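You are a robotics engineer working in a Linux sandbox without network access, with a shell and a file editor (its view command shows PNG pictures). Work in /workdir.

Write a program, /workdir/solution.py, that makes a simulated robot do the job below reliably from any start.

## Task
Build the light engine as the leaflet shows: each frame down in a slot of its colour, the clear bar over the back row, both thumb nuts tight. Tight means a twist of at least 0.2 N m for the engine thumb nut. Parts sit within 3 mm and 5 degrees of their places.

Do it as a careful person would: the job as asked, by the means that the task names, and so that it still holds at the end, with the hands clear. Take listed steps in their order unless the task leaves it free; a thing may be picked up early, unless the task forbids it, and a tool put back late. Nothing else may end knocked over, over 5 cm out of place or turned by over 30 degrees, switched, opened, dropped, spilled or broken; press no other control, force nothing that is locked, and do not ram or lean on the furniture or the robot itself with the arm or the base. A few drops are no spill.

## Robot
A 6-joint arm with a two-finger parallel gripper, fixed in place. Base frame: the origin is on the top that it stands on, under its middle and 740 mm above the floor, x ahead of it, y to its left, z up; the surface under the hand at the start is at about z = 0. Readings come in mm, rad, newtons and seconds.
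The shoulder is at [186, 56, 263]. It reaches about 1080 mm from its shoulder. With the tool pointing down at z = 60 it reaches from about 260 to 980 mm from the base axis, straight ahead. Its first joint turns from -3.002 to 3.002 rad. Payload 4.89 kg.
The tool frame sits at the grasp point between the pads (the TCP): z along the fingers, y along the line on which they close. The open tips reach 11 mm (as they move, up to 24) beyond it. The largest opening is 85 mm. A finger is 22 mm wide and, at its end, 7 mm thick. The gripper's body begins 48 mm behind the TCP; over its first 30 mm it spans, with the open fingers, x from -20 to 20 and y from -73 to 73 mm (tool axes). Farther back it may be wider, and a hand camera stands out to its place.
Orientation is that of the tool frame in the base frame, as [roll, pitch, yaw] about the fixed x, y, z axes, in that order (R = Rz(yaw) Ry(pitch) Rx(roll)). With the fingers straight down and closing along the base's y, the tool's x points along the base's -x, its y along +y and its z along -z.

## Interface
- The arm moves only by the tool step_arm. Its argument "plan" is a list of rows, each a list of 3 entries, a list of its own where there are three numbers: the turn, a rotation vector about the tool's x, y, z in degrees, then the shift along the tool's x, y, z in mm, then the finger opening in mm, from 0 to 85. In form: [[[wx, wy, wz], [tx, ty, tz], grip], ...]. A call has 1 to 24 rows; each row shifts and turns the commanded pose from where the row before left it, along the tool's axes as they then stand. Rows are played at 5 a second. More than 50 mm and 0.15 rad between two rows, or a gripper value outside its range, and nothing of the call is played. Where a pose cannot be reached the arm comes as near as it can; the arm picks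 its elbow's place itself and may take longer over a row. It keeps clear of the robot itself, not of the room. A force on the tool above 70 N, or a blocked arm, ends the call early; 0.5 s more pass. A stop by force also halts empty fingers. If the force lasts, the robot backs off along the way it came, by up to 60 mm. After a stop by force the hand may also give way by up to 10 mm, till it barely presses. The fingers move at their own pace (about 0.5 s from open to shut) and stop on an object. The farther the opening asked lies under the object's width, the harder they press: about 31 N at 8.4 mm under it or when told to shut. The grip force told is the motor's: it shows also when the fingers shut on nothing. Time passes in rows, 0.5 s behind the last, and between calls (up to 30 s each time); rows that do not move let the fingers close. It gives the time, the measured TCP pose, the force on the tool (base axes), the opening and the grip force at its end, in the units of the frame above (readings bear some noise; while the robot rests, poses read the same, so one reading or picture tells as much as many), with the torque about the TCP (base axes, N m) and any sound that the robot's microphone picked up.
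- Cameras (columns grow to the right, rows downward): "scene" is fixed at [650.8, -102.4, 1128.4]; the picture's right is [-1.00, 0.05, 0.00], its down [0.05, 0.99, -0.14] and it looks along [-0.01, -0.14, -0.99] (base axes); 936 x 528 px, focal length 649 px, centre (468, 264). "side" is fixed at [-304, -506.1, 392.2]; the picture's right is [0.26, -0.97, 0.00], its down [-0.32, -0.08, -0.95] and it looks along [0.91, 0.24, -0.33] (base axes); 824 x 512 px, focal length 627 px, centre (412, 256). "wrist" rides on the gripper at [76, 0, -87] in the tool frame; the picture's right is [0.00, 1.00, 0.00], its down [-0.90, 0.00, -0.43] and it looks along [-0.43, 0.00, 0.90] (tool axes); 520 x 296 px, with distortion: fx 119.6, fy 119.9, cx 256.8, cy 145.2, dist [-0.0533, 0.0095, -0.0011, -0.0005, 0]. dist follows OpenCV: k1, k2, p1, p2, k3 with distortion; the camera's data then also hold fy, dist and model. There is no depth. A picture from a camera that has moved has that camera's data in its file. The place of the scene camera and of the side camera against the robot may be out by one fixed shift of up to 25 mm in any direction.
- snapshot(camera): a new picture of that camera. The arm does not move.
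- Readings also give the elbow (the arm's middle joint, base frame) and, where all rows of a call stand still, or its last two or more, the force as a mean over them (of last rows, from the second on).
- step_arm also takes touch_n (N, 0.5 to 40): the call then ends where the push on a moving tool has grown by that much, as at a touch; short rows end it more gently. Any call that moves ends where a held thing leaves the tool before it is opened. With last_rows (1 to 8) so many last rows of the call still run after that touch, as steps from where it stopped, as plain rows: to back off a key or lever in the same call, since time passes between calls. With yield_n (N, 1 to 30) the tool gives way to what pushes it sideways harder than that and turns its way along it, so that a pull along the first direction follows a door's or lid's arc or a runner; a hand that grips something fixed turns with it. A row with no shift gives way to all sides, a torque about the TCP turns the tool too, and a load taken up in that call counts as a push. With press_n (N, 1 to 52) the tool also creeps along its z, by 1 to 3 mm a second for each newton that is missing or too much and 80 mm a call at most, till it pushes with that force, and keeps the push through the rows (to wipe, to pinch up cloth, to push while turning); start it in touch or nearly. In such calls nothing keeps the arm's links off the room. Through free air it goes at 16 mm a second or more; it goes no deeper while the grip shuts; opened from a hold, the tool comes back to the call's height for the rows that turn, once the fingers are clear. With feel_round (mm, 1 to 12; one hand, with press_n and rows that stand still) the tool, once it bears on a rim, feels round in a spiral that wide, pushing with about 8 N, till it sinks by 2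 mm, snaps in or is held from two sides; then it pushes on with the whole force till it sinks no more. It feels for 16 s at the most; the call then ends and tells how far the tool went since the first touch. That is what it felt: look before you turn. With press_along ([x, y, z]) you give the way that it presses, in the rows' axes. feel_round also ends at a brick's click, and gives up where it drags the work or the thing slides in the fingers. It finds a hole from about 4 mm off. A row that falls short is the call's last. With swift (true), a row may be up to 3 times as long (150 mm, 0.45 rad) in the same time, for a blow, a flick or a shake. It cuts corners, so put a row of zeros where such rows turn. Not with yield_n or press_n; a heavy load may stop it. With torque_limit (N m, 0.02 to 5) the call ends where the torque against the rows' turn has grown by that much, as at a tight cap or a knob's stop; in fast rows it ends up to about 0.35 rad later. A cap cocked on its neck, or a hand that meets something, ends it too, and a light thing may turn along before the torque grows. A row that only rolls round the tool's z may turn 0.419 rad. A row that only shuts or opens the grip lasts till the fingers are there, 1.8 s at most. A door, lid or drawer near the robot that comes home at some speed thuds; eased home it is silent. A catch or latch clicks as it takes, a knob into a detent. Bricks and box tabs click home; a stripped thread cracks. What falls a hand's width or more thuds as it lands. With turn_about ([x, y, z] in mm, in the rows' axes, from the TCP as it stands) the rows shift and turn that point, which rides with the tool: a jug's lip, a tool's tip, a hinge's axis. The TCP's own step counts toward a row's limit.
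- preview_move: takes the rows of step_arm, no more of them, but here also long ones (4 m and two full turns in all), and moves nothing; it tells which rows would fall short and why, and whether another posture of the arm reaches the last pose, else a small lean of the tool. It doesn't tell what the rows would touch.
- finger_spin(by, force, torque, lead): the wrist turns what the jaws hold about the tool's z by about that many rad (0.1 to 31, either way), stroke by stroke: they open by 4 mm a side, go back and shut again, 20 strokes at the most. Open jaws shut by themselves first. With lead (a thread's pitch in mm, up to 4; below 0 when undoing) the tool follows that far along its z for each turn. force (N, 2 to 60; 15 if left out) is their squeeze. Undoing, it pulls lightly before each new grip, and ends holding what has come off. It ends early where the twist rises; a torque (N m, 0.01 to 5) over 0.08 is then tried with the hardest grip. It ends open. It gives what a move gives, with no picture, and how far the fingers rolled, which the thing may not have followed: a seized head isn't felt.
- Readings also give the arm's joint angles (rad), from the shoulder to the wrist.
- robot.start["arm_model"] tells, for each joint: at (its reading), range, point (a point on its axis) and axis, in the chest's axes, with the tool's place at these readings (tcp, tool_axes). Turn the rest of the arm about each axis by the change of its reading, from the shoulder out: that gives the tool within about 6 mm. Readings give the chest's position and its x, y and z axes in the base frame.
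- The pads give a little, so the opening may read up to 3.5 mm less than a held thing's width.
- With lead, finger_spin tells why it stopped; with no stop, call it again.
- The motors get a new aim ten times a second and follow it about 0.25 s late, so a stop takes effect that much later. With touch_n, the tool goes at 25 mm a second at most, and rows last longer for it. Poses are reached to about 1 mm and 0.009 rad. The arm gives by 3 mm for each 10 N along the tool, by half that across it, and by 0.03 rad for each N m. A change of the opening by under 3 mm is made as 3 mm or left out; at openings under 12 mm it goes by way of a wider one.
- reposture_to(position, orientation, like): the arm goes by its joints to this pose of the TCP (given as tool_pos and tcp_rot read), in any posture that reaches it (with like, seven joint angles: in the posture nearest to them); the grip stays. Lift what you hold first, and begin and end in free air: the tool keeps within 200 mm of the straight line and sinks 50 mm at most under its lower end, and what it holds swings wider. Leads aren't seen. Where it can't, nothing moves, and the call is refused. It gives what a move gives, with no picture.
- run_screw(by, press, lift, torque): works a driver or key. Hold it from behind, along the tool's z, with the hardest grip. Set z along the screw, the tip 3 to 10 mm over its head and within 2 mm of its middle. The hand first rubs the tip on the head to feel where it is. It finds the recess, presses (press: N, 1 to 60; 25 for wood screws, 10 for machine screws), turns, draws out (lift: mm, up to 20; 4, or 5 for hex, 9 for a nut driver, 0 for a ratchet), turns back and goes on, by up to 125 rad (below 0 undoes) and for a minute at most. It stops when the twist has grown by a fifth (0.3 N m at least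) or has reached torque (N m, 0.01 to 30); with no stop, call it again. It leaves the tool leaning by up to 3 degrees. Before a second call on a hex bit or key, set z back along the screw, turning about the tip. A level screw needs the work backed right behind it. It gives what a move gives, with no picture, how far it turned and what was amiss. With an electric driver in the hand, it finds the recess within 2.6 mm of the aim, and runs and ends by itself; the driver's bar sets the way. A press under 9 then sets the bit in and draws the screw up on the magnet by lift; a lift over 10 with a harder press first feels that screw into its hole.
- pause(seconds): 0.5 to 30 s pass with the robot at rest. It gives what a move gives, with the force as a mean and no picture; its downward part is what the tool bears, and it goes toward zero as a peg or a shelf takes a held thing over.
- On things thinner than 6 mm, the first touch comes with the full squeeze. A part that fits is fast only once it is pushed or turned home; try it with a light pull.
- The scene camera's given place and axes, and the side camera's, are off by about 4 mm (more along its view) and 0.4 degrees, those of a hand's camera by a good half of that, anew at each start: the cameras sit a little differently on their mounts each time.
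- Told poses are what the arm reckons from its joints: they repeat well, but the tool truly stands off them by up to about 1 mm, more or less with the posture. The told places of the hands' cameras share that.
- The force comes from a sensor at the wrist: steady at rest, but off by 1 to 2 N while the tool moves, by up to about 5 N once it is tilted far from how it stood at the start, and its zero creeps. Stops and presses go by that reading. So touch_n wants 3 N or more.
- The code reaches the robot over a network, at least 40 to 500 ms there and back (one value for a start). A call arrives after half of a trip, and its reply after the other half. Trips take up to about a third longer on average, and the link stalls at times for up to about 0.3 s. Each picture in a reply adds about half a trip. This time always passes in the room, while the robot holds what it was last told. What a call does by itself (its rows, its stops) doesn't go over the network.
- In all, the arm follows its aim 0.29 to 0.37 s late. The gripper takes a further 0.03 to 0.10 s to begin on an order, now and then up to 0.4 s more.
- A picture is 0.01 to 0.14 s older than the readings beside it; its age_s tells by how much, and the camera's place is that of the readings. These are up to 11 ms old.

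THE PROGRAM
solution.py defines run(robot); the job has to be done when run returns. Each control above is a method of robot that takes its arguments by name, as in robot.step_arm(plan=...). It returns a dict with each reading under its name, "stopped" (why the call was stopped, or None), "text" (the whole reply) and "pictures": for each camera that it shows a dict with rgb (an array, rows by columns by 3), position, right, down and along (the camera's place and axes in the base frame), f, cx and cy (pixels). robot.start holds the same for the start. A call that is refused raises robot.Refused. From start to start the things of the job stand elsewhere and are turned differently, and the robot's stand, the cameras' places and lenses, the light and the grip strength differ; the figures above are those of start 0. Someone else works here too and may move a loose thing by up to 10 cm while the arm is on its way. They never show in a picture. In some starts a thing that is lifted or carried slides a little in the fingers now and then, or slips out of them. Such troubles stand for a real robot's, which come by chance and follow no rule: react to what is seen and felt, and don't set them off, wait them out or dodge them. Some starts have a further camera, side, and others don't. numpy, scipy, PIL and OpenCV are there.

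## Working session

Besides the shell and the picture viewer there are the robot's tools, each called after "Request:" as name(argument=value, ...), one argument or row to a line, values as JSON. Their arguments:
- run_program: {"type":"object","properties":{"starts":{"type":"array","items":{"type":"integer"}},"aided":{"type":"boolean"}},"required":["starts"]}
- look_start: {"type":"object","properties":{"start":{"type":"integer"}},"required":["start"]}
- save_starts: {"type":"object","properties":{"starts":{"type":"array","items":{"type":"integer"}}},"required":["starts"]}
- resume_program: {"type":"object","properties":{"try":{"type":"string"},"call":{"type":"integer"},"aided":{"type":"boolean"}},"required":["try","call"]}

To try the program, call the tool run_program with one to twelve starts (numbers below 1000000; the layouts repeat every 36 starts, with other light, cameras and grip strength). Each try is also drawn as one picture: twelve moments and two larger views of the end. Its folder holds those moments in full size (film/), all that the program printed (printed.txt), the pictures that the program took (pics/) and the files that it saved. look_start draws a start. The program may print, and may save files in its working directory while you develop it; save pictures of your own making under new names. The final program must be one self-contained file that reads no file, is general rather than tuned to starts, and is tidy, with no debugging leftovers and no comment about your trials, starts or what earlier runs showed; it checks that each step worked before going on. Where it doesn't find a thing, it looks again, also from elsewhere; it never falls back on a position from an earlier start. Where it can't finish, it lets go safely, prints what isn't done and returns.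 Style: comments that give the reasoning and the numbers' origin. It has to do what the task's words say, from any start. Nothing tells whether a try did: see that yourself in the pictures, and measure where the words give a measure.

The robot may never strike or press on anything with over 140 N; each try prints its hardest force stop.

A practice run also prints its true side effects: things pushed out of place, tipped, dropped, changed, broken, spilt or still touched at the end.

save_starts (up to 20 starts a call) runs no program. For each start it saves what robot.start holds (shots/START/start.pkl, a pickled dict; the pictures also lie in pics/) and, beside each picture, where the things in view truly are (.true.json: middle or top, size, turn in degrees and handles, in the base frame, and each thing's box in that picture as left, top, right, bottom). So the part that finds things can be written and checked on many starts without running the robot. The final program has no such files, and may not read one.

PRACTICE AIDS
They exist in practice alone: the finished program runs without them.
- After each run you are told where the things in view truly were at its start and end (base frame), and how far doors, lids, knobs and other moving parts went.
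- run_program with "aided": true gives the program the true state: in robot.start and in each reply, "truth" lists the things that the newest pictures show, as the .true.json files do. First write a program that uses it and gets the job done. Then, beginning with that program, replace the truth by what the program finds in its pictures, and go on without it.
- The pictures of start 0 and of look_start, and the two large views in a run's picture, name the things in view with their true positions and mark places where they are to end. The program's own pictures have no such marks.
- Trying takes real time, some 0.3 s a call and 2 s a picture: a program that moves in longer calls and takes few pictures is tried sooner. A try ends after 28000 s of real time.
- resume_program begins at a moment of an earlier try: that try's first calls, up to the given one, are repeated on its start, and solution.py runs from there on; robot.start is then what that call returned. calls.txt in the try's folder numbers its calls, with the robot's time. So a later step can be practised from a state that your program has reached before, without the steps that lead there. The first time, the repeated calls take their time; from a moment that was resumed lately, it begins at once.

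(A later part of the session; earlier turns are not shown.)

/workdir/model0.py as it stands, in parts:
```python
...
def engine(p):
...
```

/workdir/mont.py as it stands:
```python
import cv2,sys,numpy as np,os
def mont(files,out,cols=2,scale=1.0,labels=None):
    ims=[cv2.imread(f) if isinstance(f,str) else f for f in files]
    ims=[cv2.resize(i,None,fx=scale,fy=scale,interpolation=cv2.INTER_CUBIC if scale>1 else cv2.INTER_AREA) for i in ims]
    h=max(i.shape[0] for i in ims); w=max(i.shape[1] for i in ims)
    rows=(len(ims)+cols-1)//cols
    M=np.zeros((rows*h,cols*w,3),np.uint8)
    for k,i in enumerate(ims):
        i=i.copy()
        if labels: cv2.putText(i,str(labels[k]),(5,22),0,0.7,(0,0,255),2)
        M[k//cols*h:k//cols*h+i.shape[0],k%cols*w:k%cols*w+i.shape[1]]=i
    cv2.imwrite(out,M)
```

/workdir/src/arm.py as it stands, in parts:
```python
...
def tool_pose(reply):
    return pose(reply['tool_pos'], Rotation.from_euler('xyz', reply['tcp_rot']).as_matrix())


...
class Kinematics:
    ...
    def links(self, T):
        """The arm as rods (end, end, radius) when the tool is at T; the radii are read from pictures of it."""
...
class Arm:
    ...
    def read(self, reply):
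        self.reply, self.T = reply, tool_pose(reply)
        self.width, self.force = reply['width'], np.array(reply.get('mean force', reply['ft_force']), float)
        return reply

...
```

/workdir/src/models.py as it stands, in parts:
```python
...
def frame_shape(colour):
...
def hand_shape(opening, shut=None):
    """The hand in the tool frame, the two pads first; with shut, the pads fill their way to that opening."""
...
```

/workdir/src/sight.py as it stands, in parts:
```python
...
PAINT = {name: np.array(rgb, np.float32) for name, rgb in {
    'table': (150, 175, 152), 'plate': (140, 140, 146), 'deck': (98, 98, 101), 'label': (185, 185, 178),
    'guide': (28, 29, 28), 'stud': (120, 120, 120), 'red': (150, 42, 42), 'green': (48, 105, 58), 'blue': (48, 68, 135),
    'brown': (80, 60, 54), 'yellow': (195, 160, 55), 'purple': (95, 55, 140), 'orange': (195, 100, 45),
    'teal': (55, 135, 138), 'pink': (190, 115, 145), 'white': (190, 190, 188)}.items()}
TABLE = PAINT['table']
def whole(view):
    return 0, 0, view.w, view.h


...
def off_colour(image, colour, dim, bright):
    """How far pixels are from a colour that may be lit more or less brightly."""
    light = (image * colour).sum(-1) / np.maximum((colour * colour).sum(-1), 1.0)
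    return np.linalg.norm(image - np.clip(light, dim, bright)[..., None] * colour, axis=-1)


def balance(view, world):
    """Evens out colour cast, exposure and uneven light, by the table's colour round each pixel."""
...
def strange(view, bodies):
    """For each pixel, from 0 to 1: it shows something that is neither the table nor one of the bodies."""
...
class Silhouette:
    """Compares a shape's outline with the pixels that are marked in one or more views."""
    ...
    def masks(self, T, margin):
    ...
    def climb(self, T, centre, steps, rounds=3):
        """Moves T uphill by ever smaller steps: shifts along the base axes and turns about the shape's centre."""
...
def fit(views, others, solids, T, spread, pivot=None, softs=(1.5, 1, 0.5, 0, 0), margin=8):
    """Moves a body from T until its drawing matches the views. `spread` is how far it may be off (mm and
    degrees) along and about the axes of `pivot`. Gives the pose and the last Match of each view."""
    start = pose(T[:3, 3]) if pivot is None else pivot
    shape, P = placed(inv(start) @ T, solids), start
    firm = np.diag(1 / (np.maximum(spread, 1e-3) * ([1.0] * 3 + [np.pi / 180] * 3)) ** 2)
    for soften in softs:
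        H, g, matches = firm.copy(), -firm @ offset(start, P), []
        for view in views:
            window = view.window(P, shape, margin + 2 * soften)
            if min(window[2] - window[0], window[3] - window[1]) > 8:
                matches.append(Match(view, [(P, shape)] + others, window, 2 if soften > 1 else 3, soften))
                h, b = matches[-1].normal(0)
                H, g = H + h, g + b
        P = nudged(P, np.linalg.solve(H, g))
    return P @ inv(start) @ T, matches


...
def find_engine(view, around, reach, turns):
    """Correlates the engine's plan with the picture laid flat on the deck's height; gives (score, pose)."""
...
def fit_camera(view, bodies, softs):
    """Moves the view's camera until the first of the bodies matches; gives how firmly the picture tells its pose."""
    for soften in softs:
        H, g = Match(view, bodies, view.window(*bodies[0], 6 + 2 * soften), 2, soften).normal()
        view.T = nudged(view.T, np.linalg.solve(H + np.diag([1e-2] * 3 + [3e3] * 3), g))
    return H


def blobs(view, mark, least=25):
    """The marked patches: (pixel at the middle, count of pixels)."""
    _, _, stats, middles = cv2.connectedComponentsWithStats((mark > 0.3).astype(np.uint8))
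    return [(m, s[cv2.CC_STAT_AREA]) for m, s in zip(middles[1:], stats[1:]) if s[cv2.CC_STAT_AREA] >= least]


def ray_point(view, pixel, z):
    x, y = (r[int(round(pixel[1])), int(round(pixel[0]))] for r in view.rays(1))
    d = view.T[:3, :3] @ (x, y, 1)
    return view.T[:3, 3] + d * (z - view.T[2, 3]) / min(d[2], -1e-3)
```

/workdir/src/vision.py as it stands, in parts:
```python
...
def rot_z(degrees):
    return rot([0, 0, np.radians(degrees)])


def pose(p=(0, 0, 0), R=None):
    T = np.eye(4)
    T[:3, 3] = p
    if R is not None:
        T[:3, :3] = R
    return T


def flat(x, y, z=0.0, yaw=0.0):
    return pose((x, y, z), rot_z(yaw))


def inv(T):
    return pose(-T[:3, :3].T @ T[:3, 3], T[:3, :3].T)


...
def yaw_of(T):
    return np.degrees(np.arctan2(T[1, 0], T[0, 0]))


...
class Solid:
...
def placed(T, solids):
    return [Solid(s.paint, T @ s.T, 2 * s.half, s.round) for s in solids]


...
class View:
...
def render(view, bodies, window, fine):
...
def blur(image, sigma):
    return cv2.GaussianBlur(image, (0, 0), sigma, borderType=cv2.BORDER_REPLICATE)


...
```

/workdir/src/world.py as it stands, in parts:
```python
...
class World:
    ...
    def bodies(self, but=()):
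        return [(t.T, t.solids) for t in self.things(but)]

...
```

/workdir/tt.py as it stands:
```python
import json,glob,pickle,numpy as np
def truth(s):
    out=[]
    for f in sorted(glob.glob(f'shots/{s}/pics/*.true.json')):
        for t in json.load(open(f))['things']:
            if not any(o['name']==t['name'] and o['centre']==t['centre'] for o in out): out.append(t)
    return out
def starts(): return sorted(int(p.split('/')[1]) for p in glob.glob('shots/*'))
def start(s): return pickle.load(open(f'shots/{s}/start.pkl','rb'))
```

```bash
cd /workdir && python3 - <<'EOF'
s=open('/workdir/src/sight.py').read()
s=s.replace("H, g = H + h, g + b","H, g = H + h / 9, g + b / 9    # neighbouring pixels err alike, so about one in nine counts")
s=s.replace("""'white': (190, 190, 188)}.items()}""","""'white': (190, 190, 188), 'brass': (165, 125, 35)}.items()}""")
s+='''

def likeness(view, name):
    """For each pixel, from 0 to 1: its colour could be that of the named thing."""
    image = blur(view.rgb, 0.6)
    brass = np.clip((image[..., 0] - image[..., 2]) / (image[..., 0] + 20) * 6 - 1, 0, 1) * (image[..., 0] > 0.9 * image[..., 1])
    if name == 'nut':
        return brass
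    if name in PAINT:
        return np.clip(2 - off_colour(image, PAINT[name], 0.4, 1.5) / (8 + 0.05 * image.sum(2)), 0, 1)
    return 1 - brass


def marks(view, name, odd, label, anywhere=False):
    """+1 where the named thing shows, -1 where it surely isn't. Unless it may lie anywhere, what is
    seen on other things doesn't count."""
    like, bare = likeness(view, name), cv2.erode((label == 0).astype(np.uint8), np.ones((3, 3), np.uint8))
    mark = odd * like - (1 - odd) * np.where(bare, 1, 1 - like)
    return mark * view.valid * (bare * view.bench if not anywhere else np.maximum(view.bench, label > 0))


def best_on_table(shape, hull, view, pixel, rests, yaws):
    """The pose on the table, near a pixel, whose outline fits best: (share, pose)."""
    centre, tries = (hull.min(0) + hull.max(0)) / 2, []
    for R in (rot_z(yaw) @ rest for rest in rests for yaw in yaws):
        z = -(hull @ R[2]).min()
        middle = ray_point(view, pixel, z + (R @ centre)[2])
        tries.append(pose(middle - R @ centre, R))
    step = max(4.0, np.ptp(hull, axis=0).max() / 25)
    tries = sorted(tries, key=shape.gain)[-2 * len(rests):]
    tries = [shape.climb(T, centre, (step, step, 0, 0, 0, 8)) for T in tries]
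    return max(((shape.share(T), T) for T in tries), key=lambda found: found[0])


def spot(view, world, wanted, near=None, reach=np.inf):
    """Looks for upright things on the bare table; the best match takes its patch, then the next best.
    Gives (share, pose) by thing."""
    odd, label = strange(view, world.bodies(wanted))
    found, tried, left = {}, {}, list(wanted)
    while left:
        offers = []
        for thing in {t.name: t for t in left}.values():
            solids = thing.solids + ([s for P in POCKETS for s in placed(P, frame_shape('white'))] if thing.name == 'rack' else [])
            mark = marks(view, thing.name, odd, label)
            shape = Silhouette(solids, [view], [mark])
            for pixel, count in blobs(view, mark):
                key, p = (thing.name, count, *pixel), ray_point(view, pixel, 10)
                if key not in tried and (near is None or np.linalg.norm((p - near)[:2]) < reach):
                    size = next(shape.masks(flat(p[0], p[1]), 0))[0].sum()
                    yaws = [0] if thing.name == 'nut' else range(0, 360 if thing.name == 'lens' else 180, 15)
                    if 0.3 * size < count < 25 * size:
                        tried[key] = best_on_table(shape, shape.points, view, pixel, RESTS[:1], yaws)
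                if key in tried:
                    offers.append((*tried[key], thing, solids))
        share, T, thing, solids = max(offers, key=lambda offer: offer[0], default=(0, None, None, None))
        if share < 0.5:
            break
        found[thing] = share, T
        left.remove(thing)
        label = np.maximum(label, cv2.dilate((render(view, [(T, solids)], whole(view), 1)[0] > 0).astype(np.uint8), np.ones((3, 3), np.uint8)))
    return found


def find_leaflet(view, world):
    """The leaflet stands on the table behind the engine, unless it isn't there at all: (share, pose)."""
    odd, label = strange(view, world.bodies([world.leaflet]))
    shape = Silhouette(world.leaflet.solids, [view], [marks(view, 'leaflet', odd, label)])
    tries = [world.engine.T @ flat(x, y, 0, yaw) for x in range(-200, 201, 50) for y in range(110, 300, 40) for yaw in (-15, 0, 15)]
    T = shape.climb(max(tries, key=shape.gain), (0, 0, 0), (24, 24, 0, 0, 0, 6), 5)
    mask, mark = next(shape.masks(T, 0))
    return (mark[mask > 0] > 0).sum() / ((mark[mask > 0] != 0).sum() + 200), T


def rod(a, b, radius):
    z = (b - a) / np.linalg.norm(b - a)
    x = np.cross(z, np.eye(3)[np.argmin(np.abs(z))])
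    x /= np.linalg.norm(x)
    return Solid('arm.', pose((a + b) / 2, np.c_[x, np.cross(z, x), z]), (2 * radius, 2 * radius, np.linalg.norm(b - a) + 1.6 * radius), True)


def mask_robot(view, world, kin, T, opening, grow):
    """Leaves out the pixels that show the robot, and `grow` pixels round them."""
    robot = [(T, hand_shape(opening)), (pose(), world.stand.solids + [rod(*r) for r in kin.links(T)])]
    hidden = (render(view, robot, whole(view), 1)[0] > 0).astype(np.uint8)
    view.valid = 1.0 - cv2.dilate(hidden, cv2.getStructuringElement(cv2.MORPH_ELLIPSE, (2 * grow + 1,) * 2)).astype(np.float32)
'''
open('/workdir/src/sight.py','w').write(s)
EOF
cat > t17.py <<'EOF'
import sys; sys.path.insert(0,'src')
from sight import *
from arm import *
from tt import *
from mont import mont
import time, multiprocessing as mp
cv2.setNumThreads(1)
np.set_printoptions(suppress=True,precision=1,linewidth=200)
def draw(v,bodies):
    lab=render(v,bodies,whole(v),1)[0]>0
    im=np.clip(v.rgb,0,255).astype(np.uint8); im[v.valid==0]//=3
    im[lab!=cv2.erode(lab.astype(np.uint8),np.ones((3,3)))]=(255,0,0)
    return im[:,:,::-1].copy()
def one(s):
    t0=time.time()
    S=start(s);v=View(S['pictures']['scene']);W=World();k=Kinematics(S)
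    mask_robot(v,W,k,tool_pose(S),85,8)
    c=ray_point(v,v.c,0)
    sc,E=find_engine(v,flat(c[0],c[1]),400,range(0,360,4))
    E,_=fit([v],[],W.engine.solids,E,(20,20,0,0,0,5),softs=(3,3,2,1))
    W.engine.T=E; fit_camera(v,W.bodies(),(2,1,0.5,0.5))
    t1=time.time()
    balance(v,W)
    ls,L=find_leaflet(v,W)
    if ls>0.7: W.leaflet.T=L
    t2=time.time()
    F=spot(v,W,W.racks+[p for p in W.parts if p.name not in PAINT])
    for t,(sh,T) in F.items(): t.T=T
    t3=time.time()
    l=inv(E)@L
    out='%d eng %.2f leaf %.2f %s %.0f | '%(s,sc,ls,l[:2,3],yaw_of(l))+' '.join('%s %.2f'%(t.name,f[0]) for t,f in F.items())
    for t in truth(s):
        for n in ('prism','zoom lens'):
            if n in t['name']:
                p=[p for p in W.parts if p.name==n.split()[-1]][0]
                if p.T is not None: out+=' | %s %.0f'%(p.T[:2,3]-t['centre'][:2],(yaw_of(p.T)-t['yaw']+45)%90-45 if n=='prism' else (yaw_of(p.T)-t['yaw']+180)%360-180)
    print(out,'t %.1f %.1f %.1f'%(t1-t0,t2-t1,t3-t2),flush=True)
    return draw(v,W.bodies([W.stand]))
if __name__=='__main__':
    ss=[int(a) for a in sys.argv[1:]] or starts()
    with mp.Pool(2) as p: ims=p.map(one,ss,1)
    for i in range(0,len(ss),12): mont(ims[i:i+12],'v/a%d.png'%(i//12),3,0.7,labels=ss[i:i+12])
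EOF
OMP_NUM_THREADS=1 OPENBLAS_NUM_THREADS=1 python3 t17.py
```

```text
0 eng 0.86 leaf 0.97 [-31.9 173.6] -4 | nut 0.97 nut 0.96 rack 0.94 bar 0.91 rack 0.90 prism 0.90 fan 0.68 | [ 1.4 -1. ] 4 t 1.7 0.2 0.6
1 eng 0.83 leaf 0.98 [-147.   160.5] -2 | rack 0.96 prism 0.94 fan 0.93 bar 0.90 lens 0.82 rack 0.65 | [-0.4 -4.8] 1 | [-0.9 -7.4] 1 t 1.8 0.2 0.6
2 eng 0.85 leaf 0.97 [ 24.1 166.1] -7 | nut 0.96 nut 0.94 rack 0.92 prism 0.92 rack 0.90 lens 0.88 bar 0.88 fan 0.68 | [-6.6  1.9] 0 | [-9.2  5.3] 1 t 1.8 0.2 0.6
3 eng 0.82 leaf 0.97 [ 35.  179.5] -1 | rack 0.96 fan 0.95 nut 0.95 prism 0.92 rack 0.91 nut 0.90 bar 0.90 lens 0.85 | [-3.3 -9.5] -4 | [ -4.6 -11.5] 0 t 2.0 0.2 0.7
5 eng 0.84 leaf 0.98 [-112.  172.] 3 | nut 0.97 nut 0.96 fan 0.95 rack 0.95 lens 0.93 prism 0.92 rack 0.91 bar 0.89 | [ 4.6 -3.3] -1 | [ 2.2 -2.1] 1 t 1.8 0.2 0.7
6 eng 0.83 leaf 0.97 [-19.5 187.1] 1 | rack 0.98 nut 0.93 lens 0.92 prism 0.92 fan 0.91 nut 0.90 rack 0.89 bar 0.85 | [ -5.2 -10.5] -2 | [ -9.2 -10.7] -5 t 1.8 0.2 0.7
7 eng 0.84 leaf 0.97 [-41. 138.] 2 | nut 0.98 nut 0.98 fan 0.95 rack 0.94 lens 0.93 rack 0.92 prism 0.90 bar 0.89 | [-13.   -6.9] -1 | [-11.5  -4.4] 0 t 2.2 0.2 0.7
8 eng 0.82 leaf 0.97 [-36.2 180.5] -2 | nut 0.97 nut 0.96 rack 0.95 prism 0.94 rack 0.92 fan 0.91 bar 0.86 lens 0.85 | [14.9  3.2] 0 | [ 9.5 11.2] 14 t 1.9 0.2 0.7
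9 eng 0.86 leaf 0.96 [ 72.4 177.8] -1 | nut 0.94 rack 0.94 fan 0.92 prism 0.91 bar 0.89 rack 0.87 nut 0.84 lens 0.82 | [ 2.9 -0.7] 2 | [-0.4  1.9] -3 t 1.7 0.2 0.7
10 eng 0.86 leaf 0.93 [ 18.  159.1] 2 | rack 0.96 nut 0.93 rack 0.90 bar 0.89 fan 0.86 lens 0.86 | [ 7.2 -7.8] 6 t 1.8 0.2 0.7
11 eng 0.86 leaf 0.98 [-12.  148.5] 2 | fan 0.97 rack 0.95 nut 0.92 nut 0.92 prism 0.91 rack 0.88 bar 0.87 lens 0.87 | [3.  0.4] -6 | [6.  3.9] 0 t 1.8 0.2 0.7
12 eng 0.81 leaf 0.92 [ 84.5 128.1] -0 | rack 0.96 nut 0.96 nut 0.95 prism 0.94 rack 0.92 bar 0.91 fan 0.91 lens 0.90 | [-0.9 -0.5] 1 | [ 0.7 -2.6] 3 t 1.8 0.2 0.7
13 eng 0.86 leaf 0.98 [  7.5 187. ] -1 | nut 0.97 nut 0.97 prism 0.92 rack 0.92 rack 0.92 bar 0.88 fan 0.84 | [14.5  5. ] 2 t 1.7 0.2 0.6
14 eng 0.79 leaf 0.98 [ 15.  188.6] -1 | rack 0.97 fan 0.96 lens 0.93 nut 0.93 rack 0.91 prism 0.90 bar 0.89 nut 0.84 | [-8.9 -5. ] -2 | [-10.3  -4.2] 1 t 1.8 0.2 0.7
15 eng 0.87 leaf 0.00 [-247.9  318.1] 0 | rack 0.95 fan 0.90 nut 0.90 lens 0.89 bar 0.88 rack 0.88 prism 0.87 nut 0.86 | [10.6  2.5] -5 | [5.  3.8] -1 t 1.5 0.2 0.6
16 eng 0.86 leaf 0.98 [ -6.  194.5] 0 | rack 0.95 nut 0.94 fan 0.94 nut 0.93 bar 0.92 rack 0.90 lens 0.85 prism 0.54 | [-6.2  6.7] 7 | [ 0.8 -8. ] 0 t 2.0 0.2 0.7
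17 eng 0.83 leaf 0.83 [ 71.  148.8] 2 | rack 0.98 nut 0.94 prism 0.93 nut 0.93 fan 0.93 lens 0.93 bar 0.90 rack 0.90 | [2.3 7.3] -2 | [ 5.8 -1.1] -1 t 1.8 0.2 0.6
18 eng 0.84 leaf 0.95 [-62.  136.5] 1 | nut 0.97 nut 0.96 rack 0.96 rack 0.92 bar 0.92 prism 0.91 fan 0.89 lens 0.84 | [ -6.7 -11.2] -4 | [ -9.5 -13. ] -8 t 1.8 0.2 0.7
19 eng 0.88 leaf 0.94 [ 27.5 179.5] -3 | nut 0.97 rack 0.94 nut 0.94 prism 0.93 rack 0.91 lens 0.90 bar 0.88 fan 0.86 | [-2.7 -1.1] -3 | [-2.7 -2.1] 0 t 1.6 0.2 0.7
20 eng 0.85 leaf 0.98 [-27.5 149.9] 3 | nut 0.96 rack 0.95 nut 0.95 prism 0.94 bar 0.91 rack 0.88 lens 0.88 fan 0.88 | [ 1.9 -1.2] 2 | [ 1.2 -2.2] 3 t 1.8 0.2 0.8
21 eng 0.85 leaf 0.00 [-199.9  414. ] 15 | rack 0.96 fan 0.93 nut 0.89 nut 0.89 lens 0.89 prism 0.88 bar 0.87 rack 0.86 | [-6.1  1.7] 3 | [-8.  -0.3] 5 t 1.6 0.2 0.6
22 eng 0.84 leaf 0.96 [ 74.  207.6] -11 | nut 0.96 nut 0.95 rack 0.94 prism 0.92 fan 0.92 rack 0.92 bar 0.90 lens 0.89 | [-0.3 -0.4] -3 | [ 0.1 -4.8] 1 t 1.8 0.2 0.7
23 eng 0.83 leaf 0.98 [ 23.4 175.2] 4 | rack 0.97 nut 0.95 fan 0.93 prism 0.92 bar 0.89 lens 0.89 rack 0.89 | [-2.9 -3.7] -4 | [-2.3 -4.5] -2 t 1.9 0.2 0.6
24 eng 0.84 leaf 0.98 [ 12.  194.5] 1 | fan 0.97 rack 0.97 nut 0.96 prism 0.95 nut 0.95 rack 0.91 bar 0.91 lens 0.88 | [-0.3 -8.6] -1 | [ 0.3 -8.4] -1 t 1.8 0.2 0.8
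25 eng 0.91 leaf 0.98 [  0. 162.] 3 | rack 0.95 nut 0.90 nut 0.87 bar 0.86 lens 0.85 fan 0.84 rack 0.82 prism 0.77 | [0.7 2.3] 0 | [3.9 5.6] -2 t 1.7 0.2 0.7
26 eng 0.86 leaf 0.00 [-200.3  414. ] 15 | nut 0.95 rack 0.94 nut 0.93 fan 0.90 rack 0.90 bar 0.86 prism 0.86 lens 0.83 | [12.1  4.5] -2 | [ 7.3 -1.4] -12 t 1.5 0.2 0.6
27 eng 0.87 leaf 0.97 [ 48.5 179.5] 2 | rack 0.96 nut 0.95 nut 0.95 prism 0.93 rack 0.92 fan 0.92 bar 0.91 lens 0.90 | [-1.2 -5.3] 1 | [-0.3 -5.1] 3 t 1.9 0.2 0.7
28 eng 0.83 leaf 0.94 [ 42.5 156. ] 2 | rack 0.97 fan 0.93 prism 0.93 nut 0.92 nut 0.91 rack 0.89 bar 0.89 lens 0.82 | [-1.8 -9.3] -1 | [ -3.5 -14.9] -1 t 1.8 0.2 0.6
29 eng 0.79 leaf 0.98 [  1.  184.7] 1 | rack 0.97 lens 0.94 fan 0.93 nut 0.91 prism 0.88 rack 0.84 bar 0.75 | [-0.4 -8.5] -5 | [ 1.9 -5.9] 0 t 1.8 0.2 0.6
30 eng 0.83 leaf 0.98 [ 44.1 165. ] -2 | nut 0.97 nut 0.96 rack 0.96 fan 0.95 prism 0.94 bar 0.91 rack 0.91 lens 0.88 | [ 3.6 -8.9] -0 | [ 0.2 -6.4] -2 t 1.7 0.2 0.7
31 eng 0.83 leaf 0.98 [-29.  185.5] -3 | nut 0.97 nut 0.96 rack 0.96 prism 0.93 lens 0.91 bar 0.91 rack 0.90 fan 0.86 | [-9.1  1. ] 2 | [-8.3  0.9] 0 t 1.6 0.2 0.7
32 eng 0.87 leaf 0.96 [  6.  179.5] -1 | rack 0.95 nut 0.94 prism 0.92 nut 0.92 rack 0.90 bar 0.89 fan 0.89 lens 0.85 | [ -0.6 -10. ] -2 | [  1.6 -14. ] 3 t 1.5 0.2 0.7
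33 eng 0.84 leaf 0.96 [-41. 162.] 6 | rack 0.95 nut 0.94 nut 0.93 prism 0.92 rack 0.92 fan 0.91 bar 0.90 lens 0.77 | [-1.5 -0.2] -1 | [-4.9 -7.7] -173 t 1.7 0.2 0.6
34 eng 0.81 leaf 0.92 [-26. 172.] -4 | nut 0.97 rack 0.95 nut 0.94 rack 0.92 prism 0.89 lens 0.88 bar 0.87 fan 0.86 | [1.9 5.9] -4 | [-0.4  4.4] -0 t 1.7 0.2 0.7
35 eng 0.84 leaf 0.93 [109.  163.5] 3 | nut 0.98 rack 0.96 nut 0.94 fan 0.94 rack 0.93 prism 0.90 bar 0.90 lens 0.88 | [1.3 3.4] 1 | [3.8 5.3] -3 t 1.7 0.2 0.6
36 eng 0.85 leaf 0.97 [-28.9 175.1] -4 | nut 0.96 nut 0.96 rack 0.93 rack 0.93 prism 0.93 bar 0.89 fan 0.88 lens 0.82 | [-2.6 -0.6] -2 | [-0.2  8.7] 16 t 2.0 0.2 0.8
37 eng 0.89 leaf 0.97 [-148.5  159. ] -1 | rack 0.93 nut 0.90 fan 0.88 nut 0.87 bar 0.86 lens 0.83 rack 0.78 | [-13.3  -7.2] -1 t 1.6 0.2 0.7
38 eng 0.86 leaf 0.97 [ 19.5 166.5] -7 | nut 0.95 prism 0.94 rack 0.93 fan 0.93 nut 0.92 rack 0.91 lens 0.90 bar 0.88 | [ 2.5 -0.1] 0 | [-0.3  1.2] 3 t 1.8 0.2 0.8
40 eng 0.88 leaf 0.97 [121. 184.] 2 | nut 0.96 rack 0.95 prism 0.94 lens 0.94 nut 0.92 rack 0.91 bar 0.90 fan 0.87 | [-6.6 -7.8] 2 | [-1.3 -7.9] 0 t 1.7 0.2 0.6
```

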